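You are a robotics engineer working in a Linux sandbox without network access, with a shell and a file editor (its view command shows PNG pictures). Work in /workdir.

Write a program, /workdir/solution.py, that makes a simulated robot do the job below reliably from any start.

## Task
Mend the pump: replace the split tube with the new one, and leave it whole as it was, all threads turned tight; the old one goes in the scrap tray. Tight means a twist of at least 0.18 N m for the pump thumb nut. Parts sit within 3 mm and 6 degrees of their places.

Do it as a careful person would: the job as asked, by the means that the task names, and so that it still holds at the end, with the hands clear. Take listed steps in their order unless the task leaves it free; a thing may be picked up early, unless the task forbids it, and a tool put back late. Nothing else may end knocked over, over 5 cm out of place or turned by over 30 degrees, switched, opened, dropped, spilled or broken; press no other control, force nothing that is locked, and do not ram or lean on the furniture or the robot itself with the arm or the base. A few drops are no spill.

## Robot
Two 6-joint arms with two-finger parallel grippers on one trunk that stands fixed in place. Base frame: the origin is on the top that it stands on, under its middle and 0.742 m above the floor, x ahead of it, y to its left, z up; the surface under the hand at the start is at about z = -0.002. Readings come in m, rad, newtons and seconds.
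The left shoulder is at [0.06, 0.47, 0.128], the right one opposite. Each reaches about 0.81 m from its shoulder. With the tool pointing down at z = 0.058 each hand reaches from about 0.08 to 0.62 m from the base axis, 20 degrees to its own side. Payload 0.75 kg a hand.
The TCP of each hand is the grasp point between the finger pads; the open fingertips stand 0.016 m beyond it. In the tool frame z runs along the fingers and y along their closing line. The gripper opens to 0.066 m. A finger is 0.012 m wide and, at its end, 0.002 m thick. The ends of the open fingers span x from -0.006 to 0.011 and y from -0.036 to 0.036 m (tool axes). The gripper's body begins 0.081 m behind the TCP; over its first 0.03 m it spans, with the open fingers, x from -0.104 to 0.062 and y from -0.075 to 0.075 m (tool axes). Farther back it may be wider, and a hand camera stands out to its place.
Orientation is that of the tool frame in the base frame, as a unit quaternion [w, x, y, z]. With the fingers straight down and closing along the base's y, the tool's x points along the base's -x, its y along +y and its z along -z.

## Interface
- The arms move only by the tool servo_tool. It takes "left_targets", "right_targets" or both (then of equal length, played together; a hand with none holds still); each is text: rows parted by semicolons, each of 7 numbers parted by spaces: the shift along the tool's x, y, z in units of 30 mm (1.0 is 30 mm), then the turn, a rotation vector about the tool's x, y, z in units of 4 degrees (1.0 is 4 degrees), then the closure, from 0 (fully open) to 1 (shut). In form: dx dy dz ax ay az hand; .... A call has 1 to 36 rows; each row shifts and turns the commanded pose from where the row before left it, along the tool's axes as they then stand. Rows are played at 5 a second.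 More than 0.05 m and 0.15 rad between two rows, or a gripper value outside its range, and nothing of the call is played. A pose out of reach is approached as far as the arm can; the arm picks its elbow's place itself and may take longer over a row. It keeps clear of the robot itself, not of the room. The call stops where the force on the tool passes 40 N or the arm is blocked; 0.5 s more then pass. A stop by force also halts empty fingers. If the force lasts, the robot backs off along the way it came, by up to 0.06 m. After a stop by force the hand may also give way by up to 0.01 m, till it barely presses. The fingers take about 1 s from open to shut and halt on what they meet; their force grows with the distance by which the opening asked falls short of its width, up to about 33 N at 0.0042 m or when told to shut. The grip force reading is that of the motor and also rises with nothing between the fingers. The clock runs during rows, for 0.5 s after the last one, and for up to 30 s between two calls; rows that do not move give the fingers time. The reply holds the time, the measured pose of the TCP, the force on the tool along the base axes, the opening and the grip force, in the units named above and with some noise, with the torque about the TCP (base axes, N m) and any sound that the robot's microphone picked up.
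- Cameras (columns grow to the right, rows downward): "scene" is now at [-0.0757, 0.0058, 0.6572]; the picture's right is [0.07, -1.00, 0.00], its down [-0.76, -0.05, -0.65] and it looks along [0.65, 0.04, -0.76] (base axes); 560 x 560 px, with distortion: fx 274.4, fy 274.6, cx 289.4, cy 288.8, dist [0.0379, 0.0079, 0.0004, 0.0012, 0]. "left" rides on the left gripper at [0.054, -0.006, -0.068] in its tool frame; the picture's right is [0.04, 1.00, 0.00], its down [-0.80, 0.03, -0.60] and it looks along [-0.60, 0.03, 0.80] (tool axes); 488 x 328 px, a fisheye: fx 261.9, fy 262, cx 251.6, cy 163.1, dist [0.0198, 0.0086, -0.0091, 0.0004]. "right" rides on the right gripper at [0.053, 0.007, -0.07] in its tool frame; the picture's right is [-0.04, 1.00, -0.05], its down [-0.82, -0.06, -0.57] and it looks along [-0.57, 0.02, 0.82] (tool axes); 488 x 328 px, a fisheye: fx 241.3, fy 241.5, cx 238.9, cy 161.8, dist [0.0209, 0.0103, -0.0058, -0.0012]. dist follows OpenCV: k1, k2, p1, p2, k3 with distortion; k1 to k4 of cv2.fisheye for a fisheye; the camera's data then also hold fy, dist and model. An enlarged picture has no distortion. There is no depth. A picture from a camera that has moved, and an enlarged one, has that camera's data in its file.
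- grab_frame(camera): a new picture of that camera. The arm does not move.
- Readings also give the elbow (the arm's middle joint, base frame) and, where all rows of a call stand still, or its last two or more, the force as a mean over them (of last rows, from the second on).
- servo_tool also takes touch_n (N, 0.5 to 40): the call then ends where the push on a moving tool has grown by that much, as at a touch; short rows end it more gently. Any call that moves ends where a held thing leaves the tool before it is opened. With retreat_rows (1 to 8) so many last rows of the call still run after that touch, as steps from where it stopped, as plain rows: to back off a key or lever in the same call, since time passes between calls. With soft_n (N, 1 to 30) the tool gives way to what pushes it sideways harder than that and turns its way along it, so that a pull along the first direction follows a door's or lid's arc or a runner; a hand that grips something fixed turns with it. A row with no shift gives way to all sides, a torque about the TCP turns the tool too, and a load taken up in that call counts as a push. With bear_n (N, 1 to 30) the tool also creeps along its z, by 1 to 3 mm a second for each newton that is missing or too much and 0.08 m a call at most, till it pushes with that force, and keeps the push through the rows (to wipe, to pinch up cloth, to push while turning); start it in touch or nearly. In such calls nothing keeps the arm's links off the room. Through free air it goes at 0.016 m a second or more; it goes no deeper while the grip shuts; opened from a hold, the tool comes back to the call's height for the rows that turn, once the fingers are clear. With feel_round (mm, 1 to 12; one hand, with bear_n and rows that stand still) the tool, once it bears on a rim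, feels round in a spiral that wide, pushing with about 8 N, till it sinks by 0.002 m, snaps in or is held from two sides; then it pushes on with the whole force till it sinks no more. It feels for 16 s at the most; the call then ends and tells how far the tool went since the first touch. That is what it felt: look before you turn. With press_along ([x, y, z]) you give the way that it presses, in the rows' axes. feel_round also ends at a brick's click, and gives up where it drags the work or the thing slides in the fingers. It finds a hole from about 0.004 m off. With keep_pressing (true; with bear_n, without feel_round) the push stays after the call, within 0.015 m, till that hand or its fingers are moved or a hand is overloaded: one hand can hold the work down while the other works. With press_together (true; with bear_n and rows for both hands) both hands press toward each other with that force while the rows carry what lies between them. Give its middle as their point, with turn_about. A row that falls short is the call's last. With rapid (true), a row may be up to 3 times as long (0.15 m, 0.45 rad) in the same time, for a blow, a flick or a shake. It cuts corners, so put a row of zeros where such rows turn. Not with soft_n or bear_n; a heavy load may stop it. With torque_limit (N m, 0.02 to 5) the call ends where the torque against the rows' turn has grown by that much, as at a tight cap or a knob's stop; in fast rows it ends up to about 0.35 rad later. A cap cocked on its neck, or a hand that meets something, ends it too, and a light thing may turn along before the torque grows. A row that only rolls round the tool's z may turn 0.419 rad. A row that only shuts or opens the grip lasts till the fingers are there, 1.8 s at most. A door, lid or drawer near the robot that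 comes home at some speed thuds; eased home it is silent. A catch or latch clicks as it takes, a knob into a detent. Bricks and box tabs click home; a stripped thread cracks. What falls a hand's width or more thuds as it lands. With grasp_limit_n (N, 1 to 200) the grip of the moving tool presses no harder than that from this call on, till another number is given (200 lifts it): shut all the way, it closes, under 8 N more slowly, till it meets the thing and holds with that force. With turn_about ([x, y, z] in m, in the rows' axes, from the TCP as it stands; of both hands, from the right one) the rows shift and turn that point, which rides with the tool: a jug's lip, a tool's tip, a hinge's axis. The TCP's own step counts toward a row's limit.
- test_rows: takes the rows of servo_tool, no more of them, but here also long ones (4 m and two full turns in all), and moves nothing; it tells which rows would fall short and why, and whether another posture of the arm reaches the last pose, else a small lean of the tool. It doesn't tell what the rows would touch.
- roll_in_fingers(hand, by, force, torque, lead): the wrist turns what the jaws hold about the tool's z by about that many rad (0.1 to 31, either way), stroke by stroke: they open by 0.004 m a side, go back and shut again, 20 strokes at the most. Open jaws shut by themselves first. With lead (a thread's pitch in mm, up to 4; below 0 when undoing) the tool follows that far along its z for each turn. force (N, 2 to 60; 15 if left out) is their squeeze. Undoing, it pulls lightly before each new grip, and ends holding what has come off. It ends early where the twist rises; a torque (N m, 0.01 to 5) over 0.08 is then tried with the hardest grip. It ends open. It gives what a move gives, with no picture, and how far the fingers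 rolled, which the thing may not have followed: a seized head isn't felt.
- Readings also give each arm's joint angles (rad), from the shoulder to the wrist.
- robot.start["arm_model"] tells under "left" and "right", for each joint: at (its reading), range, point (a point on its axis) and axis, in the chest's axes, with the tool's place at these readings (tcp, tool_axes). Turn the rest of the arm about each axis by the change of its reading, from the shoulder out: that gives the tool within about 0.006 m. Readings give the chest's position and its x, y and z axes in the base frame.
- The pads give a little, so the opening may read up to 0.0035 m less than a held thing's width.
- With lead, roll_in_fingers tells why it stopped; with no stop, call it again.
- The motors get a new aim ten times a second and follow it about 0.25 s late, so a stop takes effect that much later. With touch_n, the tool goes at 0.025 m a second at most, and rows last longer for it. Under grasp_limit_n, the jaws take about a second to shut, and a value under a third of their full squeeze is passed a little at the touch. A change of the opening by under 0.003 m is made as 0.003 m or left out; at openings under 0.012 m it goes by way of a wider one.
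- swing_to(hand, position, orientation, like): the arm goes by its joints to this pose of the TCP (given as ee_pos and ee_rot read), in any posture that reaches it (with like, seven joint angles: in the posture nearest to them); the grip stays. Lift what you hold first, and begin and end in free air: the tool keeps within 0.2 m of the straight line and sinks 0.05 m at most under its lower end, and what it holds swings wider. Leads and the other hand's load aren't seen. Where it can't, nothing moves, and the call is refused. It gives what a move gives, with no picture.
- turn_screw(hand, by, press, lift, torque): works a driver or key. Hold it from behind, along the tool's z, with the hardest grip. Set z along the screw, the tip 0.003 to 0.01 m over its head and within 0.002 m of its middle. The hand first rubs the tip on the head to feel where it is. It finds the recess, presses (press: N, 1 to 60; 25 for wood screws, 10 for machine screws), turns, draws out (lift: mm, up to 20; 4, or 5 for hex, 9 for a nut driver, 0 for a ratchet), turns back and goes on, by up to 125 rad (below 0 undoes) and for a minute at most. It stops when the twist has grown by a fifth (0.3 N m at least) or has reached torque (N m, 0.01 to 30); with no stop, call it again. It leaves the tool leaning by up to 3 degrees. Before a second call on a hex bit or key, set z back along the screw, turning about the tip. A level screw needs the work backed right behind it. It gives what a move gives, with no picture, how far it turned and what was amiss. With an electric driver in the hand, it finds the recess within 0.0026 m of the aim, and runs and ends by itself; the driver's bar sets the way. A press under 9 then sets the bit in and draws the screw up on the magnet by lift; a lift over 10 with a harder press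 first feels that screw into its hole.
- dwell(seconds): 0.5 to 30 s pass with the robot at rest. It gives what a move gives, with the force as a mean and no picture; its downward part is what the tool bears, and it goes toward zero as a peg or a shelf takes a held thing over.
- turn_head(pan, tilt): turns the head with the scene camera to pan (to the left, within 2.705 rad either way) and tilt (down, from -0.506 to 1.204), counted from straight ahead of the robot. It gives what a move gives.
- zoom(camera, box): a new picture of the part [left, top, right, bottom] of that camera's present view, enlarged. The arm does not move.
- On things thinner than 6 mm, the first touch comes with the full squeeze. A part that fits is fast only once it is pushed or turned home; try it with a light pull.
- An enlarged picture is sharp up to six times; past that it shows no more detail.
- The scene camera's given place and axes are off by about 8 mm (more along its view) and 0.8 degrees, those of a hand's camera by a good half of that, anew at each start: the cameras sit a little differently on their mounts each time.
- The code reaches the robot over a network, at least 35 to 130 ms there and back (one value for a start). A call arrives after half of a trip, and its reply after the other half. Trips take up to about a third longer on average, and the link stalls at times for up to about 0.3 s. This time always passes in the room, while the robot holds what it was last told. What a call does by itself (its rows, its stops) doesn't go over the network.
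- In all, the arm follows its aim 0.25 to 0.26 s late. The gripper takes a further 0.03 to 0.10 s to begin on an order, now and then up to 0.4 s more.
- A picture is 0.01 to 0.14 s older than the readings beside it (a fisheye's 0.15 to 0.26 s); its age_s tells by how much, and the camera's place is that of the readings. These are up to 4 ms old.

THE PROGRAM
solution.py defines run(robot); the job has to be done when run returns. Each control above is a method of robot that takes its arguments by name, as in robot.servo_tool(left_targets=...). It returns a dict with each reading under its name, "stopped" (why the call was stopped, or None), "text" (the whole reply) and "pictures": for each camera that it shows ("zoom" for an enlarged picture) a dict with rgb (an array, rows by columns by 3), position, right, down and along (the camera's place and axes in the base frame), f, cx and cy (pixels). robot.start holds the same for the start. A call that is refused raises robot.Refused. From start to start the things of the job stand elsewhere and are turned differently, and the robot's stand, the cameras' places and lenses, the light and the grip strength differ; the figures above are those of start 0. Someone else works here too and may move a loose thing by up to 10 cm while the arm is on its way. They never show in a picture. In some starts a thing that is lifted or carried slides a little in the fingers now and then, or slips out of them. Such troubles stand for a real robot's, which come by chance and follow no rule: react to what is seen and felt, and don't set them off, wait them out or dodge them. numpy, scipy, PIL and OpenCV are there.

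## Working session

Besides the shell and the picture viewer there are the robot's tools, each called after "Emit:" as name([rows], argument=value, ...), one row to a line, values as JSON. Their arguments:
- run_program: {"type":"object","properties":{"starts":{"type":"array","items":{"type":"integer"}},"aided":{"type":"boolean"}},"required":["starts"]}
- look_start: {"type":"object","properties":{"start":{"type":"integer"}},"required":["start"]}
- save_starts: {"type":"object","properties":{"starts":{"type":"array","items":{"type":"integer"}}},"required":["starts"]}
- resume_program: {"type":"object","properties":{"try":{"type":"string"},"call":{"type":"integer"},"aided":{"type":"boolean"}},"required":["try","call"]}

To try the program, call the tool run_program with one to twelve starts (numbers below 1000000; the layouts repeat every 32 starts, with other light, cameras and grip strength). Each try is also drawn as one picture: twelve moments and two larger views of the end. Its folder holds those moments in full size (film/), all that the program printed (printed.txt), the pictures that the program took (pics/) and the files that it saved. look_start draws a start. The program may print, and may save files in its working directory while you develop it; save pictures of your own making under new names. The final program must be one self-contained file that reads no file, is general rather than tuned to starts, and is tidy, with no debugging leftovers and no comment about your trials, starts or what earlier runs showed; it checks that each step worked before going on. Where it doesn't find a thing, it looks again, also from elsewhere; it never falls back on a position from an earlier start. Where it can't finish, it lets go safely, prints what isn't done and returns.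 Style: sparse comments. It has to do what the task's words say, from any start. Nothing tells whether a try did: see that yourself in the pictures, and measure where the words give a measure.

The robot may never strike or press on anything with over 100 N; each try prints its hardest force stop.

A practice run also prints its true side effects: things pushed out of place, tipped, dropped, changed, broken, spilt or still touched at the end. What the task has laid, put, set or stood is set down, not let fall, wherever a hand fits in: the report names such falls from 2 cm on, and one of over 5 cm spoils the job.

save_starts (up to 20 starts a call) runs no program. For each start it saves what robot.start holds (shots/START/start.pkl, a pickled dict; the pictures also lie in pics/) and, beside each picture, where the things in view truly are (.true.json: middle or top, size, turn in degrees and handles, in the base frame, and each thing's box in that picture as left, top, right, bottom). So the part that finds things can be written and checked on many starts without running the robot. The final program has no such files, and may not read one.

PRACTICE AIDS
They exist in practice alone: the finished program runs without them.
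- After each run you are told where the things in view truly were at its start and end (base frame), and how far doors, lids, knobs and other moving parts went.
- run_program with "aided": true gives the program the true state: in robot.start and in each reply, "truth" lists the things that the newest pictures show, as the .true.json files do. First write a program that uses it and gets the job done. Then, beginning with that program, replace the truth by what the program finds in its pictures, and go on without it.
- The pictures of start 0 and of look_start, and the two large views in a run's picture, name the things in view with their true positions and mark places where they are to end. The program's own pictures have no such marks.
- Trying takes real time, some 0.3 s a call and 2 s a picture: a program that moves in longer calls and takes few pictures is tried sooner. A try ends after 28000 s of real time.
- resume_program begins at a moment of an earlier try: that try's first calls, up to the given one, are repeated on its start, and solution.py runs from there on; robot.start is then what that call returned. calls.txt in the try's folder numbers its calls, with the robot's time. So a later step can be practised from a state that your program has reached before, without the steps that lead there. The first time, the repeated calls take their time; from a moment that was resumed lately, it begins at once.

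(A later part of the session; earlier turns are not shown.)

```bash
cd /workdir && sed -n 1100,1683p solution.py
```

```text
# ---------------------------------------------------------------- taking and placing

class Handling(World):
    def __init__(self, robot):
        super().__init__(robot)
        self.out = list(self.arms)

    def clear(self, but=None):
        """Park the hands, out of each other's way and out of the head's view."""
        for arm in [arm for arm in self.out if arm is not but]:
            self.cross(arm, arm.facing([0.27, arm.sign * 0.34, 0.22]))
            self.out.remove(arm)

    def cross(self, arm, goal, **options):
        """Go to the goal over the top of the pump."""
        top = 0.11 if self.pump.local is None else self.pump.pose()[2, 3] + self.pump.corners[:, 2].max()
        points = np.vstack([(0, 0, TIP)] + [apply(part.local, part.corners) for part in self.held_by(arm)])
        ends = [(T, top + 0.022 - apply(T, points)[:, 2].min()) for T in (arm.pose(), goal)]
        arm.go(*[shift(z=lift) @ T for T, lift in ends if lift > 0], goal, **options)

    def travel(self, arm, goal):
        self.clear(but=arm)
        self.out = [arm]
        self.cross(arm, goal, rest=2)

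    def hover(self, xy):
        """Bring a hand's camera over a spot; gives that arm, if one gets there."""
        for arm in sorted(self.arms, key=lambda arm: norm(arm.chain.shoulder[:2] - xy)):
            post = arm.facing([*xy, 0.17]) @ shift(0.06)
            if 0.28 < arm.posture(post)[0] < 0.58 and norm(post[:2, 3]) > 0.16 and post[0, 3] < 0.38:
                arm.closure = 0.0
                self.travel(arm, post)
                return arm
        return None

    def search_around(self, eye, part, xy, score=0):
        """Search a spot for a part that stands there or has fallen there; gives the best score so far."""
        score = self.search(eye, part, self.ground(xy), max(score, part.good)) or score
        if isinstance(part, Nut) or isinstance(part, Piece) and score < 0.8:
            top = self.pump.pose()[:3, 3]
            perches = [np.r_[xy, top[2] + perch * part.mm] for perch in part.perches if norm(xy - top[:2]) < 0.13]
            for spot in [self.ground(xy)] + perches:
                score = self.search(eye, part, spot, max(score + 0.04, 0.42), askew=True) or score
        return score

    def look_closer(self, part):
        xy = apply(part.pose(), part.middle)[:2]
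        arm = self.hover(xy)
        if arm:
            score = self.refind(arm, self.picture(arm, [part], 0.15), part, spread(12, 12, 5, 5), 0.4)
            if score < 0.75:
                self.search_around(arm, part, xy, score)
        part.askew = True

    def find(self, part):
        """Search with the head's camera, the likely spots first, then with those of the hands."""
        self.clear()
        part.forget()
        spots, score = [part.expected[:2, 3]], 0
        if self.first_view and isinstance(part, Piece):
            seat = (self.pump.pose() @ part.seat)[:2, 3]
            spots = self.changes() + spots + ([seat] if 0.03 < norm(seat - spots[0]) < 0.16 else [])
        for spot in spots:
            if score < 0.75:
                score = self.search_around(self.head, part, spot, score)
        tiles = self.tiles(spots[-1])
        for tile in tiles:
            if score < part.good:
                score = self.search(self.head, part, self.ground(tile)) or score
        if score:
            if isinstance(part, Piece) and (self.first_view or part.askew or score < 0.8):
                self.look_closer(part)
            return
        for k, tile in enumerate(spots + tiles):
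            arm = self.hover(tile)
            if arm and (self.search_around(arm, part, tile) if k < 7 else self.search(arm, part, self.ground(tile))):
                return
        self.first_view = self.last_view = None
        raise Trouble(f'the {part.name} was not found')

    def at_pump(self, part):
        return norm((inv(self.pump.pose()) @ part.pose())[:2, 3] - part.seat[:2, 3]) < 0.025

    def sees(self, arm, part):
        """Measure a part with a hand's camera."""
        held = part.holder is arm
        if held and not self.holds(arm, part):
            raise Trouble(f'the {part.name} slipped out')
        if part.holder is self.pump:
            doubt = spread(0.4, 1, 0.3, 0.5)
        elif held:
            doubt = spread(0.8, 0.8, 1.2, 1.2)
        else:
            doubt = spread(5, 5, 3, 3) if part.askew else spread(5, 0.2, 0.2, 2.5)
        if isinstance(part, Nut):
            doubt[5] = 8 * DEG
        return (self.look_at_pump if self.at_pump(part) else self.look_at)(arm, part, doubt)

    def see(self, arm, part):
        if not self.sees(arm, part):
            raise Trouble(f'the {part.name} is not where it was')

    def holds(self, arm, part):
        return -0.004 < arm.gap() - part.width * part.mm < 0.003

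    def pinch(self, arm, part, force=None):
        """Grip hard, or with a set force and jaws that stop short, so that they cannot shoot the part out."""
        arm.grip(part.width * part.mm - 0.006 if force else 0, grasp_limit_n=force or 200)
        if not self.holds(arm, part):
            raise Trouble(f'the grip missed the {part.name}')

    def efforts(self, part, places, grasps):
        """How awkward each grasp is, by place, arm and grasp; infinite where it cannot be had."""
        tools, result = np.array(places)[:, None] @ np.array(grasps), []
        lean = np.arccos(np.clip(-tools[..., 2, 2], -1, 1))
        hand, board = hand_points(part.opening()), self.ground(self.pump.pose()[:3, 3])[2]
        upper = hand[:, 2] < -0.01
        for arm in self.arms:
            stretch, turn, bend = arm.posture(shift(z=0.035) @ tools)
            ok = (stretch > 0.22) & (stretch < 0.592) & (np.abs(turn) < 2.8) & (bend > 0.3) & (bend < 2.1) & (lean < 0.87)
            points = (tools[ok][:, :3, :3] @ hand.T + tools[ok][:, :3, 3:]).transpose(0, 2, 1)
            room = self.room(points, part)
            room[:, upper] = np.minimum(room - 4 * MM, points[..., 2] - board)[:, upper]
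            cost = np.where(ok, 3 * (stretch / 0.59) ** 20 + (turn / 2) ** 2 + lean / 0.15, np.inf)
            cost[ok] += np.where(room < -MM, np.inf, np.maximum(1 - room / 0.012, 0) ** 2).sum(1)
            result.append(cost)
        return np.stack(result, 1)

    def free_places(self, part):
        """Poses in which the part can stand clear of everything, and what it costs that they are far or cramped."""
        grid = np.mgrid[0.02:0.42:0.015, -0.285:0.29:0.015].reshape(2, -1).T
        turns = (0,) if isinstance(part, Cover) else np.arange(8) * np.pi / 4
        places = np.array([part.standing(spot, yaw_of(self.pump.pose()) + turn)
                           for spot in map(self.ground, grid[norm(grid) > 0.18]) for turn in turns])
        low, high = part.corners.min(0), part.corners.max(0)
        footprint = np.mgrid[low[0]:high[0]:5j, low[1]:high[1]:5j, 0.006:1:1j].reshape(3, -1).T
        points = np.array([apply(T, footprint) for T in places])
        inset = self.inset(self.pump, self.pump.shape[-1], points)
        ok = (inset > 0.01).all(1) | (inset < -0.015).all(1)
        ok &= (apply(inv(self.pump.pose()), points)[..., 1] < 0.09).all(1) & (np.abs(points[..., 1]) < 0.31).all(1)
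        places, room = places[ok], self.room(points[ok], part).min(1)
        costs = norm(places[:, :3, 3] - part.pose()[:3, 3]) / 0.05 + np.maximum(0.027 - room, 0) / MM
        best = [k for k in np.argsort(costs) if room[k] > 0.015][:80 * len(turns)]
        if not best:
            raise Trouble(f'there is no room for the {part.name}')
        return places[best], costs[best]

    def fetch(self, part, places, costs=0, upright=False):
        """Get the part into a hand that can take it to one of the places; gives that place's index."""
        costs = np.reshape(costs, (-1, 1, 1))
        if part.holder in self.arms:
            total = (costs + self.efforts(part, places, [inv(part.local)]))[:, self.arms.index(part.holder), 0]
            if np.isfinite(total.min()):
                return total.argmin()
            raise Trouble(f'the {part.name} cannot get there in this grasp')
        grasps = part.grasps()
        first, last = self.efforts(part, [part.pose()], grasps), costs + self.efforts(part, places, grasps)
        last[..., [upright and grasp[2, 2] > -0.999 for grasp in grasps]] = np.inf
        if not np.isfinite(first + last).any():
            stops, detours = self.free_places(part)
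            between = self.efforts(part, stops, grasps)
            onward = (between + last.min(0)).min((1, 2)) + detours
            if not np.isfinite((first + between).min((1, 2)) + onward).any():
                raise Trouble(f'the {part.name} is out of reach')
            self.set_down(part, stops[self.fetch(part, stops, onward)])
            return self.fetch(part, places, costs, upright)
        place, side, grasp = np.unravel_index((first + last).argmin(), last.shape)
        self.take(self.arms[side], part, grasps[grasp])
        self.lift(part)
        return place

    def take(self, arm, part, grasp):
        way = (part.pose() @ grasp)[:3, 2] if part.askew else DOWN[2]

        def back(height):
            return shift(*height * way / way[2])

        arm.closure = 1 - part.opening() / FULL_GAP
        self.travel(arm, back(0.04) @ part.pose() @ grasp)
        self.see(arm, part)
        goal = part.pose() @ grasp
        arm.go(back(arm.height() - goal[2, 3]) @ goal, back(0.017) @ goal, step=0.008, dither=True)
        self.see(arm, part)
        goal = part.pose() @ grasp
        arm.settle(back(arm.height() - goal[2, 3]) @ goal, spread(2.5, 5, 3, 3), tries=3)
        arm.go(back(goal[2, 3] - arm.height()) @ arm.pose(arm.aim), step=0.008, dither=True)
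        if arm.height() > goal[2, 3] + 0.009:
            raise Trouble(f'the hand does not get down to the {part.name}')
        arm.close_in(goal, spread(1.2, 1.5, 3, 2))
        self.pinch(arm, part)
        part.put(arm)

    def lift(self, part):
        arm, seated = part.holder, self.at_pump(part)
        arm.bear(-0.011)
        for _ in range(3):
            arm.rise(max((part.free + 8) * part.mm - self.height(part), 0.01) if seated else 0.02, step=0.005)
            self.see(arm, part)
            if not seated or self.height(part) > (part.free + 1) * part.mm:
                return
            arm.wiggle(0.02)
            if self.height(part) < part.free * part.mm / 2:
                break
        raise Trouble(f'the {part.name} does not come off')

    def release(self, part, holder=None):
        arm = part.holder
        arm.bear(-0.003)
        part.put(holder)
        arm.grip(part.opening())
        arm.bear(-0.012)
        arm.rise(0.025)

    def set_down(self, part, place):
        arm = part.holder
        self.travel(arm, shift(z=0.03) @ place @ inv(part.local))
        self.touch_down(part, place, 0.006 if self.sees(arm, part) else 0.025)

    def touch_down(self, part, place, margin=0.006):
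        arm = part.holder
        arm.go(shift(z=margin) @ place @ inv(part.local), step=0.01)
        if arm.lower(margin + 0.025):
            raise Trouble(f'the {part.name} found nothing to stand on')
        self.release(part)
        if tilt_of(place) > 0.1 or not self.sees(arm, part):
            self.find(part)

    def put_aside(self, part):
        places, costs = self.free_places(part)
        held_sideways = part.holder in self.arms and part.local[2, 2] > -0.8
        if held_sideways:
            places = places @ part.resting(part.pose()[:3, :3])
        self.set_down(part, places[self.fetch(part, places, costs)])

    def stand_up(self, nut):
        """Set a toppled nut down at a slant, so that it tips from its head to its rim, or from there to its collar."""
        for _ in range(4):
            tilt = tilt_of(nut.pose()) / DEG
            if tilt < 45:
                return
            slant = nut.resting(rotv([0, (106 if tilt > 135 else 49) * DEG, 0]))
            places, costs = self.free_places(nut)
            places = [place @ slant @ pose(rz(turn * DEG)) for place in places[::3] for turn in nut.turns]
            self.set_down(nut, places[self.fetch(nut, places, np.repeat(costs[::3], len(nut.turns)))])
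        raise Trouble(f'the {nut.name} does not stand up')

    def over_seat(self, part, height, offset):
        """The tool's pose that holds the part over its seat, and the point of the part that matters."""
        turn = np.round(yaw_of(self.from_seat(part)) / part.period) * part.period
        goal = self.pump.pose() @ part.seat @ pose(rz(turn), (*offset, height)) @ inv(part.local)
        return goal, apply(part.local, np.r_[part.grip[:2], 0] * part.mm)

    def align(self, part, height, offset):
        arm = part.holder
        allowed = spread(0.5, 2, 1.5, 15 if isinstance(part, Nut) else 0.35)
        for attempt in range(4):
            self.see(arm, part)
            goal, point = self.over_seat(part, height, offset)
            if not attempt:
                arm.go(shift(z=0.01) @ goal, shift(z=-2 * MM) @ goal, step=0.005, dither=True)
            elif arm.settle(goal, allowed, point):
                break

    def feel_in(self, part, offset):
        """Lower the part, and where it catches work it toward its seat; tells whether it got home."""
        arm, mm = part.holder, part.mm
        for _ in range(5):
            if arm.lower(self.height(part) - (part.free - 4) * mm, 0.002, straight=False):
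                arm.lower(self.height(part) + 0.005)
            self.see(arm, part)
            height = self.height(part)
            if height < part.home * mm:
                return True
            inside = height < (part.free - 4) * mm
            goal, point = self.over_seat(part, height, np.array(part.lean_on) * mm if inside else offset)
            arm.bear(0.002)
            arm.wiggle(0.015, arm.trim(miss(goal @ shift(*point), arm.pose() @ shift(*point)), point, 0.7))
        return False

    def insert(self, part):
        arm, mm = part.holder, part.mm
        for attempt in range(6):
            offset = np.array(part.lead_in) * mm + 0.45 * MM * np.sqrt(attempt) * rz(2.4 * attempt)[:2, 0]
            self.align(part, (part.free + 3.5) * mm, offset)
            if self.feel_in(part, offset):
                return
            arm.bear(-0.013)
            arm.rise((part.free + 20) * mm - self.height(part))
        raise Trouble(f'the {part.name} does not go into its place')

    def install(self, part):
        turns = np.arange(12) * part.period if isinstance(part, Nut) else (0,)
        places = [self.pump.pose() @ part.seat @ pose(rz(turn)) for turn in turns]
        place = places[self.fetch(part, places, upright=isinstance(part, Nut))]
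        self.travel(part.holder, shift(z=(part.free + 18) * part.mm) @ place @ inv(part.local))
        self.insert(part)


# ---------------------------------------------------------------- the job

class Repair(Handling):
    STROKE = 2.85
    TIGHT = 0.225
    WRIST_FRICTION = 0.11

    def survey(self):
        """Find the pump, and learn from it how the arms and cameras truly stand."""
        self.pump.expected = shift(0.26)
        self.find(self.pump)
        sights = []

        def sight(eye, sway, **search):
            nuts = {nut: spread(0.1, 0.7, 0, 8) for nut in self.nuts}
            seen = self.measure(eye, self.picture(eye, [self.pump]), nuts, sway, [self.pump, self.cover, self.old],
                                search=100, growths=(0.88, 0.94, 1, 1.06, 1.12), **search)
            if seen.score > self.pump.good:
                seen.accept()
                T = inv(self.pump.pose()) @ eye.camera()
                sights.append((eye, None if eye is self.head else eye.joints(), pose(T[:3, :3], T[:3, 3] / self.scale)))
                self.calibrate(sights)
            return seen.score > self.pump.good

        sight(self.head, spread(5, 9, 0.5, 0.5))
        for arm in self.arms:
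            mounted = self.calibrate_mount(arm)
            posts = [(0, 55, 130, 0), (0.8, 20, 95, 20), (-0.8, 20, 95, 20), (0, 130, 90, 0)]
            for _ in range(2):
                for post in posts.copy():
                    turn, back, up, out = post
                    over = apply(arm.facing(self.pump.pose()[:3, 3]), np.array([out, 0, -up]) * MM)
                    self.travel(arm, arm.facing(over, turn) @ shift(back * MM))
                    mounted = mounted or self.calibrate_mount(arm)
                    if sight(arm, spread(8, 8, 4, 5), turns=np.arange(-3, 4) * 3 * DEG):
                        posts.remove(post)
            if len(posts) > 1:
                raise Trouble(f'the {arm.side} camera does not make out the pump')
        for part, x in ((self.new, -0.17), (self.tray, 0.23)):
            part.expected = self.pump.pose() @ shift(x)
            self.find(part)
        self.first_view = self.overview()

    def on_nut(self, arm, nut, turn):
        """The tool's pose for turning a nut on its stud, with the fingertips clear of the cover."""
        height = 4.5 * MM + 0.75 * max(self.height(nut), 0)
        return arm.facing(apply(self.pump.pose() @ nut.seat, (0, 0, height + TIP)), turn)

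    def nearer(self, part):
        return min(self.arms, key=lambda arm: norm(arm.chain.shoulder - part.pose()[:3, 3]))

    def grip_nut(self, nut):
        arm = self.nearer(nut)
        self.take(arm, nut, inv(nut.pose()) @ self.on_nut(arm, nut, 0))
        return arm

    def regrip(self, arm, nut, turn, force=None):
        """Take hold anew with the wrist at that turn; a hard grip goes deeper, and to the middle of the pads."""
        def goal():
            return self.on_nut(arm, nut, arm.turned()) @ (shift() if force else shift(-MM, 0, MM))

        def too_low(by):
            return arm.height() < self.on_nut(arm, nut, 0)[2, 3] - by * MM

        def centre():
            arm.close_in(goal(), spread(1, 1.2, 3, 30))

        arm.grip(nut.width * nut.mm + 0.008)
        self.see(arm, nut)
        if too_low(2.2):
            centre()
        caught = too_low(3.2) or arm.roll_to(turn, torque_limit=0.1)
        if not caught:
            centre()
        if caught or too_low(3.2):
            raise Trouble('the fingers do not get clear of the cover')
        self.pinch(arm, nut, force)

    def comes_free(self, arm, nut):
        """Try a nut with a light pull."""
        rest, hand = self.height(nut), arm.height()
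        nut.put(arm)
        for pull in (0.011, 0.014, 0.017, 0.02):
            if arm.height() < hand + 0.006:
                arm.bear(-pull)
        self.see(arm, nut)
        if self.height(nut) > rest + 1.5 * MM:
            return True
        arm.lower(arm.height() - hand, straight=False)
        nut.put(self.pump)
        self.see(arm, nut)
        return False

    def loosen(self, arm, nut):
        """Begin slowly, as a jerk throws a tight nut out of the jaws."""
        for _ in range(3):
            arm.roll(-0.45, 0.025)
            if arm.torque() > -0.22:
                return
            self.regrip(arm, nut, 0)

    def unscrew(self, nut):
        arm = self.grip_nut(nut)
        nut.put(self.pump)
        self.loosen(arm, nut)
        for _ in range(16):
            before = self.height(nut)
            arm.roll_to(-self.STROKE, grasp_limit_n=12)
            self.see(arm, nut)
            height = self.height(nut)
            if (height > 7.5 * MM or 2.5 * MM < height < before + 0.35 * MM) and self.comes_free(arm, nut):
                self.pinch(arm, nut)
                return self.lift(nut)
            self.regrip(arm, nut, self.STROKE, 12)
        raise Trouble(f'the {nut.name} does not come off')

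    def tighten(self, arm, nut):
        """Turn in short strokes from fresh grips till the nut bears the full twist twice; tells whether it does."""
        borne = 0
        for attempt in range(6):
            self.regrip(arm, nut, arm.rolled() if attempt else -0.5)
            stopped = arm.roll(0.28, 0.012, torque_limit=self.TIGHT - 0.006 * attempt)
            arm.roll(0.04, 0.02)
            borne += arm.torque() > self.TIGHT + self.WRIST_FRICTION + (-0.03 if stopped else 0.05)
            if borne == 2:
                return True
        return False

    def screw_down(self, arm, nut):
        def high():
            return self.height(nut) > 3.2 * MM

        for _ in range(18):
            starting = high()
            if starting:
                arm.bear(0.004)
            pace = 0.4 if high() else 0.08 if self.height(nut) > 1.4 * MM else 0.03
            stiff = arm.roll_to(self.STROKE, pace, torque_limit=0.07) or arm.torque() > 0.3
            if stiff and high():
                arm.roll_to(-self.STROKE, 0.2)
            elif stiff and self.tighten(arm, nut):
                return
            if starting:
                arm.bear(-0.003)
            self.regrip(arm, nut, -self.STROKE, 25)
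            if not high():
                self.pinch(arm, nut)
        raise Trouble(f'the {nut.name} does not get tight')

    def take_off(self, part):
        if isinstance(part, Nut) and part.holder is self.pump:
            self.unscrew(part)
        self.put_aside(part)

    def in_tray(self, part):
        return (self.inset(self.tray, self.tray.shape[0], apply(part.pose(), part.corners)) > 0).all()

    def scrap(self, tube):
        def places():
            return [tube.standing(self.ground(self.tray.pose()[:3, 3]), yaw_of(self.tray.pose()) + turn)
                    for turn in np.arange(4) * np.pi / 2]

        if self.in_tray(tube) and np.isinf(self.efforts(tube, [tube.pose()], tube.grasps())).all():
            return tube.put(self.tray)
        choice = self.fetch(tube, places())
        arm = tube.holder
        self.travel(arm, shift(z=0.05) @ places()[choice] @ inv(tube.local))
        self.see(arm, tube)
        self.see(arm, self.tray)
        arm.go(shift(z=0.035) @ places()[choice] @ inv(tube.local))
        self.touch_down(tube, places()[choice])
        if not self.in_tray(tube):
            raise Trouble(f'the {tube.name} missed the tray')
        tube.put(self.tray)

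    def check_scrap(self, tube):
        self.clear()
        if not self.look_at(self.head, tube, spread(4, 0, 0, 3)):
            self.find(self.tray)
            self.find(tube)
        if not self.in_tray(tube):
            self.scrap(tube)

    def leave_seated(self, part):
        arm = part.holder
        self.release(part, self.pump)
        self.see(arm, part)
        T = self.from_seat(part)
        if norm(T[:3, 3]) > 2.7 * MM or tilt_of(T) > 4 * DEG:
            raise Trouble(f'the {part.name} does not sit right')

    def put_in(self, part):
        self.install(part)
        self.leave_seated(part)

    def put_on_nut(self, nut):
        if nut.holder is self.pump:
            arm = self.grip_nut(nut)
        else:
            self.install(nut)
            arm = nut.holder
            arm.relax()
        nut.put(self.pump)
        self.screw_down(arm, nut)
        nut.put(arm)
        self.leave_seated(nut)

    def let_go(self):
        """Free the hands: what they carry is set down, what is at its seat stays there."""
        for arm in self.out:
            for part in self.held_by(arm):
                if not self.holds(arm, part):
                    part.put(None)
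                elif self.at_pump(part) and self.height(part) < (part.free - 3) * part.mm:
                    self.release(part, self.pump)
                else:
                    self.put_aside(part)
            arm.grip(max(arm.gap() + 0.01, 0.02))
        self.clear()

    def on_seat(self, part):
        """Look whether a part is on its seat."""
        last = part.pose()
        turn = np.round(yaw_of(self.from_seat(part)) / part.period) * part.period
        height = np.clip(self.height(part), 0, part.home * part.mm - 2 * MM)
        part.put(self.pump, self.pump.pose() @ part.seat @ pose(rz(turn), (0, 0, height)))
        arm = self.nearer(part)
        self.travel(arm, arm.facing(apply(part.pose(), (0, 0, 0.08))) @ shift(0.03))
        try:
            if not isinstance(part, Nut):
                self.refind(arm, self.picture(arm, [part]), part, spread(3, 5, 5, 3))
            self.see(arm, part)
            T = self.from_seat(part)
            if norm(T[:2, 3]) < 2.5 * MM and T[2, 3] < (part.free - 3) * part.mm and tilt_of(T) < 4 * DEG:
                return True
        except Trouble:
            pass
        part.put(None, last)
        return False

    def take_stock(self, handled):
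        """Find out anew where everything is."""
        pump, head, self.head.fix = self.pump, self.head, np.zeros(6)
        if pump.local is None or not self.refind(head, self.picture(head, [pump]), pump, spread(10, 0, 0, 4), 0.3):
            self.find(pump)
        if handled.local is None or not (self.at_pump(handled) and self.on_seat(handled)):
            handled.forget()
        self.clear()
        for part in self.held_by(None)[1:]:
            if part.local is not None and not self.look_at(head, part, spread(4, 0, 0, 3)):
                part.forget()
        for part in self.parts:
            if part.local is None:
                self.find(part)
        for nut in self.nuts:
            self.stand_up(nut)

    def persist(self, step, *part):
        """Do a step, starting it anew after a setback; tells whether it got done."""
        for attempt in range(6 if part else 2):
            try:
                if attempt and part:
                    self.let_go()
                    self.take_stock(*part)
                step(*part)
                return True
            except Exception as trouble:
                print(f'Setback: {trouble}.')
        return False

    def steps(self):
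        return [*[(self.take_off, part, 'taken off') for part in (*self.nuts, self.cover)],
                (self.scrap, self.old, 'laid in the scrap tray'),
                *[(self.put_in, part, 'fitted') for part in (self.new, self.cover)],
                *[(self.put_on_nut, nut, 'screwed on tight') for nut in self.nuts],
                (self.check_scrap, self.old, 'seen in the scrap tray at the end')]


def run(robot):
    repair = Repair(robot)
    going = repair.persist(repair.survey)
    for step, part, state in repair.steps():
        going = going and repair.persist(step, part)
        print(f'The {part.name} is {state}.' if going else f'Not done: the {part.name} is not {state}.')
    if not repair.persist(repair.let_go):
        print('Not done: the hands are not clear.')
```

```bash
cd /workdir && cat /tmp/mm.py; python3 /tmp/mm.py 046_start1040 4x350 279 289 303 318 339 354 398 413 450 465 513 554 && awk 'NR>=556 && NR<=640' runs/046_start1040/calls.txt | grep -v servo | tr '\n' ';'; sed -n 324,432p solution.py
```

```text
import cv2,sys,numpy as np,glob
run=sys.argv[1]; ims=[]
calls=[int(l.split()[0]) for l in open(f'/workdir/runs/{run}/calls.txt') if l.strip().endswith('zoom')]
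files=sorted(glob.glob(f'/workdir/runs/{run}/pics/*_zoom.png'),key=lambda f:int(f.split('/')[-1].split('_')[0]))
print(len(calls),len(files)); M=dict(zip(calls,files))
S=int(sys.argv[2].split('x')[1]) if 'x' in sys.argv[2] else 400
for n in sys.argv[3:]:
    if int(n) not in M: print('none',n); continue
    im=cv2.resize(cv2.imread(M[int(n)]),(S,S),interpolation=cv2.INTER_AREA); cv2.putText(im,n,(5,25),0,.8,(255,0,255),2); ims.append(im)
c=int(sys.argv[2].split('x')[0])
while len(ims)%c: ims.append(ims[0]*0)
cv2.imwrite('/tmp/m.png',np.vstack([np.hstack(ims[i:i+c]) for i in range(0,len(ims),c)]))
183 183
565 830.8 s zoom;572 840.4 s zoom;574 843.7 s zoom;575 843.8 s zoom;577 846.9 s zoom;578 847.2 s zoom;579 847.3 s zoom;580 847.6 s zoom;582 851.0 s zoom;584 853.9 s zoom;590 862.4 s zoom;592 864.3 s zoom;594 867.4 s zoom;598 873.0 s zoom;602 878.7 s zoom;616 888.9 s zoom;621 893.7 s zoom;623 897.2 s zoom;625 900.1 s zoom;633 911.8 s zoom;635 915.1 s zoom;637 918.1 s zoom;639 920.2 s zoom;# ---------------------------------------------------------------- shapes (mm, at nominal size)

GREY, DARK, BLUE, BLACK = (215, 215, 220), (62, 62, 74), (62, 92, 160), (45, 45, 48)
BRASS, WHITE, CREAM, TAN = (210, 175, 40), (245, 245, 248), (250, 245, 225), (205, 175, 125)
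ORANGE, BROWN, RED = (235, 125, 85), (175, 125, 70), (170, 55, 65)
STUD = 52


def box(x, y, z, r, colour, **more):
    x, y, z = ((min(v) + r, max(v) - r) for v in (x, y, z))
    return [(a, b, c) for a in x for b in y for c in z], r, colour, more


def rod(a, b, radius, r, colour, sides=24, **more):
    a, b = np.array(a, float), np.array(b, float)
    w = unit(b - a)
    u = unit(np.cross(w, [0, 0, 1] if abs(w[2]) < 0.9 else [1, 0, 0]))
    t = np.arange(sides)[:, None] * 2 * np.pi / sides
    ring = (radius - r) * (1 + (np.pi / sides) ** 2 / 3) * (np.cos(t) * u + np.sin(t) * np.cross(w, u))
    return np.r_[a + r * w + ring, b - r * w + ring], r, colour, more


def build(plan, scale=1.0):
    return [Solid(np.array(p) * MM * scale, r * MM * scale, colour, **more) for p, r, colour, more in plan]


def pump_plan():
    """Origin on the top face under the rotor, x through the studs, y from the tube's bar to its bend."""
    plan = [box((-64.9, 64.9), (-60.05, 60.05), (-50.5, 0), 3, GREY),
            box((-62.5, 62.5), (-60.25, -57), (-22.5, -2.2), 0, (30, 85, 130), weight=0.5),
            box((-18.5, 18.5), (-59.3, -56.3), (-0.5, 8.5), 0.5, DARK)]
    for m in (-1, 1):
        plan += [box((m * 35.9, m * 46.3), (-42.6, 1), (-0.5, 18.4), 0.5, DARK),
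                 box((m * 40.6, m * 46.3), (-59.3, -42.6), (-0.5, 18.4), 0.5, DARK),
                 rod((m * STUD, 0, 0), (m * STUD, 0, 18), 8.3, 0.3, DARK),
                 rod((m * STUD, 0, 18), (m * STUD, 0, 37.4), 2.7, 0.5, (190, 190, 200), 12, weight=0.6)]
    plan.append(rod((0, 0, 0), (0, 0, 16.35), 11.15, 0.5, ORANGE))
    for a in np.array([90, 210, 330]) * DEG:
        x, y = 16.5 * np.cos(a), 16.5 * np.sin(a)
        spoke = np.array(box((0, 17), (-3, 3), (14, 16.35), 0, ORANGE)[0]) @ rz(a).T
        plan += [rod((x, y, 0), (x, y, 14), 7, 0.5, GREY, 12, weight=0), (spoke, 0, ORANGE, dict(weight=0))]
    bed = [(36, -56), (-36, -56)] + [(36 * np.cos(a), 36 * np.sin(a)) for a in np.arange(9) * np.pi / 8]
    plan.append(([(x, y, z) for x, y in bed for z in (-1, 0.05)], 0, (150, 150, 153), dict(weight=0)))
    for k in range(8):
        plan.append(([(r * np.cos(a), r * np.sin(a), z) for a in (k * np.pi / 8, (k + 1) * np.pi / 8)
                      for r in (36.2, 43.7) for z in (0, 18.4)], 0, DARK, {}))
    return plan


def board_plan():
    return [box((-334, 334), (-102, 139), (-61, -50), 0.5, BLUE, weight=0)]


def cover_plan():
    return [box((-63.1, 63.1), (-47.3, 46.2), (0, 4.5), 0, (70, 90, 98), alpha=0.72),
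            rod((0, 0, 3.3), (0, 0, 18.8), 11, 1.2, (58, 56, 72))]


def nut_plan():
    lobe = [(-15, 12.2), (-5.5, 13), (5.5, 13), (15, 12.2)]
    plan = [([rz((first + a + b) * DEG) @ [r, 0, z] for a in range(0, 360, 90) for b, r in lobe for z in (4, 13.4)],
             0, BRASS, {}) for first in (0, 30, 60)]
    return plan + [rod((0, 0, 0), (0, 0, 4), 9.35, 0, BRASS, 16, weight=0.3),
                   rod((0, 0, -0.1), (0, 0, 13.5), 2.9, 0, (170, 140, 50), 12)]


def tray_plan():
    half = [(75, -73), (75, 73), (68, 80), (-68, 80)]
    rim = np.array(half + [(-x, -y) for x, y in half])
    floor = [(*0.95 * corner, z) for corner in rim for z in (0, 4)]
    section = ((0.92, 0), (0.95, 0), (1, 24.5), (0.96, 24.5))
    walls = [[(*k * corner, z) for corner in ends for k, z in section] for ends in zip(rim, np.roll(rim, 1, 0))]
    return [(floor, 0, RED, dict(shade=0, weight=0.05))] + [(wall, 0, RED, dict(shade=0)) for wall in walls]


def tube_plan(bar, hose):
    plan = [box((-39.75, 39.75), (-55.8, -42.9), (0, 17.3), 0.8, bar),
            box((-14.7, 14.7), (-55.8, -49.6), (16.5, 31.15), 0.8, bar)]
    bend = [(30.6 * np.cos(a), 30.6 * np.sin(a), 4.6) for a in np.arange(9) * np.pi / 8]
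    path = [(30.6, -42.9, 4.6)] + bend + [(-30.6, -42.9, 4.6)]
    plan += [rod(a, b, 4.5, 0, hose, 12) for a, b in zip(path, path[1:])]
    return plan + [rod((x, -55.8, 7.3), (x, -70.6, 7.3), 3.6, 0.5, bar, 12) for x in (-30.6, 30.6)]


def leaflet_plan():
    """The room behind the board, where the leaflet leans."""
    return [([(x, y, z) for x in (-300, 300) for y, z in ((152, -61), (290, 200), (500, 200), (500, -61))], 0, WHITE, {})]


def hand_points(gap):
    """Points on the outside of an open hand, in the tool's frame."""
    side = gap / MM / 2
    finger = [(x, side + y, z) for xs, y, z in (((-2, 8), 2, 16), ((-9, 12), 11, -4), ((-17, 16), 20, -24),
                                                ((-25, 21), 32, -50)) for x in xs]
    body = [(-30, 75, -81), (30, 75, -81), (-65, 30, -81), (-104, 25, -81), (-104, 25, -120), (70, 20, -55)]
    return np.vstack([np.array(finger + body) * [1, m, 1] for m in (-1, 1)]) * MM


def fingers_plan(gap):
    plan = []
    for m in (-1, 1):
        wedge = [(x, y, 16) for x in (-2.38, 7.63) for y in (-0.06, 1.52)]
        wedge += [(-25.39, 6.39, -48), (-25.39, 30.8, -48), (15.42, 3.97, -24), (15.42, 19.81, -24)]
        root = box((-17, 21), (6, 40), (-75, -22), 0, BLACK)[0]
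        plan += [((np.array(points) + [0, gap / MM / 2, 0]) * [1, m, 1], 0, BLACK, dict(weight=weight))
                 for points, weight in ((wedge, 1), (root, 0))]
    return plan
```

View /tmp/m.png

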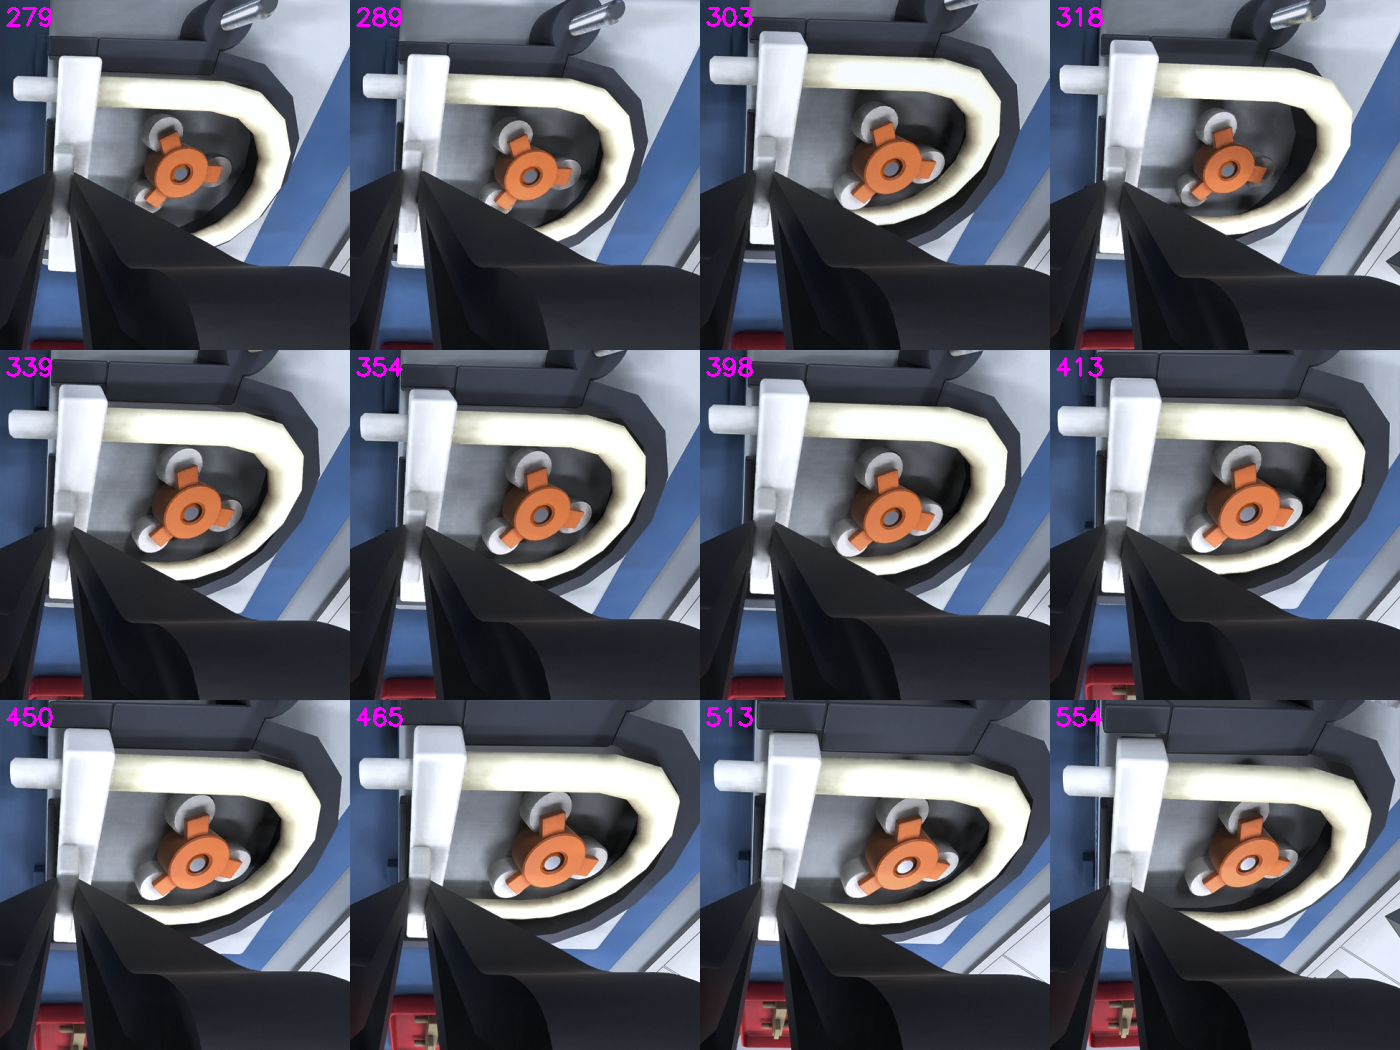

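```bash
cd /workdir && python3 /tmp/mm.py 046_start1040 4x350 536 554 565 572 574 575 577 578 580 582 584 590 && cp /tmp/m.png /tmp/m1.png; awk 'NR>=240 && NR<=560' runs/046_start1021/calls.txt | grep -v servo | tr '\n' ';'; ls dev; ls runs | sed 's/_start.*//' | uniq -c | tail -15
```

```text
183 183
243 397.5 s zoom;245 401.2 s zoom;247 404.1 s zoom;253 413.5 s zoom;256 417.3 s zoom;267 425.7 s zoom;274 434.9 s zoom;279 442.5 s zoom;284 450.2 s zoom;289 457.9 s zoom;294 466.2 s zoom;296 469.5 s zoom;300 475.1 s zoom;308 480.8 s zoom;316 490.8 s zoom;321 498.5 s zoom;326 506.1 s zoom;332 514.5 s zoom;337 523.2 s zoom;339 526.5 s zoom;345 535.7 s zoom;349 541.4 s zoom;364 552.9 s zoom;369 560.5 s zoom;375 569.0 s zoom;380 576.6 s zoom;385 584.2 s zoom;390 592.7 s zoom;392 595.8 s zoom;398 605.0 s zoom;404 614.5 s zoom;417 628.3 s zoom;426 639.1 s zoom;431 646.8 s zoom;436 654.4 s zoom;441 662.3 s zoom;446 670.5 s zoom;448 673.8 s zoom;454 683.4 s zoom;456 685.5 s zoom;467 693.6 s zoom;475 703.6 s zoom;480 711.4 s zoom;485 719.0 s zoom;490 726.7 s zoom;495 734.9 s zoom;497 738.2 s zoom;503 747.7 s zoom;506 751.5 s zoom;521 763.0 s zoom;526 770.6 s zoom;531 778.2 s zoom;538 787.4 s zoom;543 792.9 s zoom;546 800.1 s zoom;548 802.8 s zoom;555 812.9 s zoom;557 816.1 s zoom;559 819.2 s zoom;a1.py
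a2.py
a3.py
a4.py
a5.py
a6.py
a7.py
a8.py
base.py
build.py
bundle.py
bundle2.py
c28.py
d005.pkl
d006.pkl
d012.pkl
dfing.pkl
fall2.py
fall_test.py
geo.json
geo.py
harness.py
lib.py
p1_math.py
p2_vision.py
p3_shapes.py
p4_arm.py
p5_world.py
p6_handling.py
p7_job.py
plan_test.py
plot.py
t1.py
t10.py
t11.py
t12.py
t13.py
t14.py
t15.py
t16.py
t2.py
t3.py
t4.py
t5.py
t6.py
t7.py
t8.py
t9.py
vis.py
      1 032
      1 033
      1 034
     12 035
     12 036
      4 037
      2 038
      8 039
      8 040
      1 041
      1 042
      1 043
      1 044
      1 045
     12 046
```

View /tmp/m1.png

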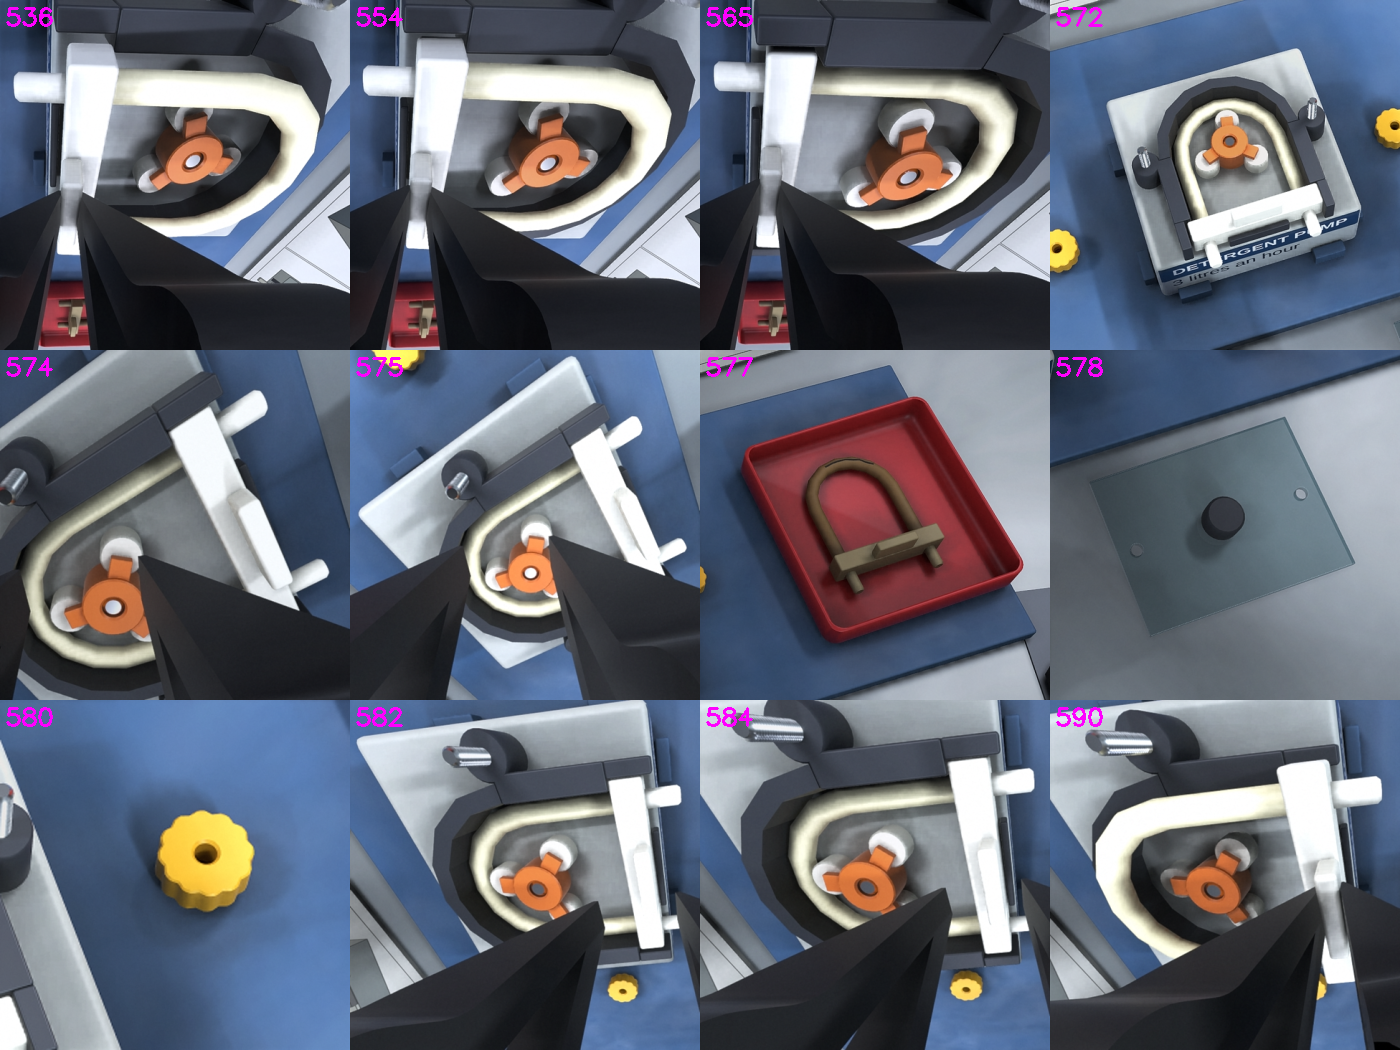

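```bash
cd /workdir && cat dev/build.py; cat dev/harness.py; ls dev/*.txt dev/debug* 2>/dev/null; ls; ls /tmp/*.py
```

```text
import sys,json,glob
def core(dev=True):
    s=''.join(open(f).read() for f in sorted(glob.glob('/workdir/dev/p[0-9]_*.py')))
    if dev:
        if 'g.bx' in s: s+='import types\ng=types.SimpleNamespace(**%r)\n'%json.load(open('/workdir/dev/geo.json'))
        return s+open('/workdir/dev/harness.py').read()
    return ''.join(l for l in s.splitlines(True) if '# DEV' not in l).rstrip()+'\n'
if __name__=='__main__':
    if sys.argv[1]=='final': s=core(False)
    else:
        s=core()+open(sys.argv[1]).read()
        s+='''
_run=run
def run(robot):
    import contextlib
    with open('debug.txt','w') as f, contextlib.redirect_stdout(f): _run(robot)
    print(''.join(l[:160]+'\\n' for l in open('debug.txt').read().splitlines()[-2:]))
'''
    compile(s,'solution.py','exec'); open('/workdir/solution.py','w').write(s)

# ================= DEV HARNESS
import pickle, os, traceback, time
np.set_printoptions(precision=1, suppress=True, linewidth=200)
DEV = dict(rec=None, n=0)
class Rec:
    def __init__(s, robot):
        s.robot=robot; s.start=robot.start; s.Refused=robot.Refused; s.log=[('start',{},robot.start)]; s.calls=0; s.truth={}; s.t=0
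        s.take(robot.start)
    def take(s,r):
        d={}
        for t in r.get('truth',[]):
            if 'centre' in t: d.setdefault(t['name'],[]).append(t)
        s.truth.update(d); s.fresh=d; s.t=r.get('time_s',s.t)
    def __getattr__(s,n):
        def f(**k):
            r=getattr(s.robot,n)(**k); s.calls+=1
            s.log.append((n,k,r)); s.take(r)
            if r.get('stopped'): debug('STOPPED',n,r['stopped'])
            ex=extra(r)
            if ex and n!='zoom': debug('REPLY',n,ex)
            return r
        return f
def extra(r): return {k:v for k,v in r.items() if not(k.startswith(('left_','right_','chest','head pan','left joints allow','right joints allow')) or k in('stopped','text','time_s','truth','pictures','arm_model'))}
def debug(*a):
    R=DEV['rec']
    print(f'[{R.calls} {R.t:.0f}s]' if R else '',*[('%.3f'%x if isinstance(x,float) else x) for x in a],flush=True)
def overlay(edges,poses,k=2):
    im=cv2.resize(np.clip(edges.view.rgb@np.linalg.inv(VIVID),0,255).astype(np.uint8),None,fx=k,fy=k,interpolation=cv2.INTER_CUBIC)[...,::-1].copy()
    for p,f in zip(edges.project(poses)[0],edges.found):
        cv2.circle(im,tuple(int(v) for v in np.round(np.clip((p+.5)*k-.5,-1e4,1e4)*16)),22,(0,255,0) if f>0.3 else (0,0,255),-1,cv2.LINE_AA,4)
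    return im
def debug_fit(w,sight,edges,poses,d):
    DEV['n']+=1; R=DEV['rec']; DEV['last']=(edges,poses)
    if DEV.get('quiet'): return
    U=spread(1,1,1,1)
    debug('fit',DEV['n'],sight.eye.side,'%.2f'%sight.score,'cam',d[0]/U,*['%s %.2f %s'%(p.name,s,d[1+list(sight.places).index(p)]/U if p in sight.places else '') for p,s in sight.scores.items()])
    if R:
        os.makedirs('fits',exist_ok=True); cv2.imwrite(f"fits/{DEV['n']:03d}.jpg",overlay(edges,poses))
        parts=w.known()
        R.log.append(('fit',dict(n=DEV['n'],eye=sight.eye.side,poses=poses,names=[p.name for p in parts],holders=[getattr(p.holder,'side',getattr(p.holder,'name',None)) for p in parts],gaps=[a.gap() for a in w.arms],scale=w.scale,scores={p.name:s for p,s in sight.scores.items()}),{}))
TRUE={'left nut':'pump thumb nut','right nut':'pump thumb nut','cover':'pump cover','new tube':'new tube','split tube':'split tube','scrap tray':'scrap tray','pump':'detergent pump'}
def truth(*names):
    R=DEV['rec']
    for n in names: debug('TRUTH',n,[(t['centre'],t['yaw'],t['tilt'],t['foot_top_z']) for t in R.fresh.get(n,[])])
def compare(w):
    for p in w.known():
        c=apply(p.pose(),p.middle); ts=DEV['rec'].truth.get(TRUE[p.name],[])
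        if ts:
            t=min(ts,key=lambda t:norm(c-t['centre'])); debug('ERR',p.name,(c-t['centre'])*1e3,'yaw %.0f'%(wrap(yaw_of(p.pose())-t['yaw']*DEG)/DEG))
def checkpoint(w,name):
    R=DEV['rec']; w.link.robot=None
    pickle.dump((w,R.calls,DEV['n']),open(f'ck_{name}.pkl'.replace(' ','_'),'wb')); w.link.robot=R
    debug('CHECKPOINT',name)
def refresh(w):
    for a in w.arms: a.chain.lengths=norm(np.diff(a.chain.point[[1,2,4]],axis=0))
    for p in w.parts: p.__dict__.setdefault('askew',False)
    w.pump.plan=pump_plan()+board_plan()
    for n in w.nuts: n.plan=nut_plan()
    for p in (w.pump,*w.nuts): p.resize(w.scale)
    return w
def restore(path):
    w,calls,DEV['n']=pickle.loads(path); [p.__dict__.setdefault("askew",False) for p in w.parts]; R=DEV['rec']; R.calls=calls; w.link.robot=R
    return refresh(w)
def run(robot):
    import sys,types
    m=sys.modules.setdefault(World.__module__,types.ModuleType(World.__module__))
    for k,v in list(globals().items()):
        if isinstance(v,type) and not hasattr(m,k): setattr(m,k,v)
    R=DEV['rec']=Rec(robot); t=time.time()
    try: trial(R)
    except Exception: traceback.print_exc(file=sys.stdout)
    finally:
        pickle.dump(R.log,open('log.pkl','wb'))
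        debug('real time %.0f cpu %.0f'%(time.time()-t,time.process_time()))
__pycache__
ctx.sh
d
dev
dr.py
ed.py
jolt.py
lg.py
mk.sh
mk2.py
mk3.py
mont.py
mv.py
old
pics
rep.sh
runs
sh.py
shots
sl.py
solution.py
start0
tg.py
/tmp/a.py
/tmp/c.py
/tmp/dm.py
/tmp/e.py
/tmp/h.py
/tmp/mm.py
/tmp/n1.py
/tmp/n2.py
/tmp/t.py
/tmp/t11b.py
/tmp/t2.py
/tmp/t3.py
/tmp/tr.py
/tmp/trial.py
```

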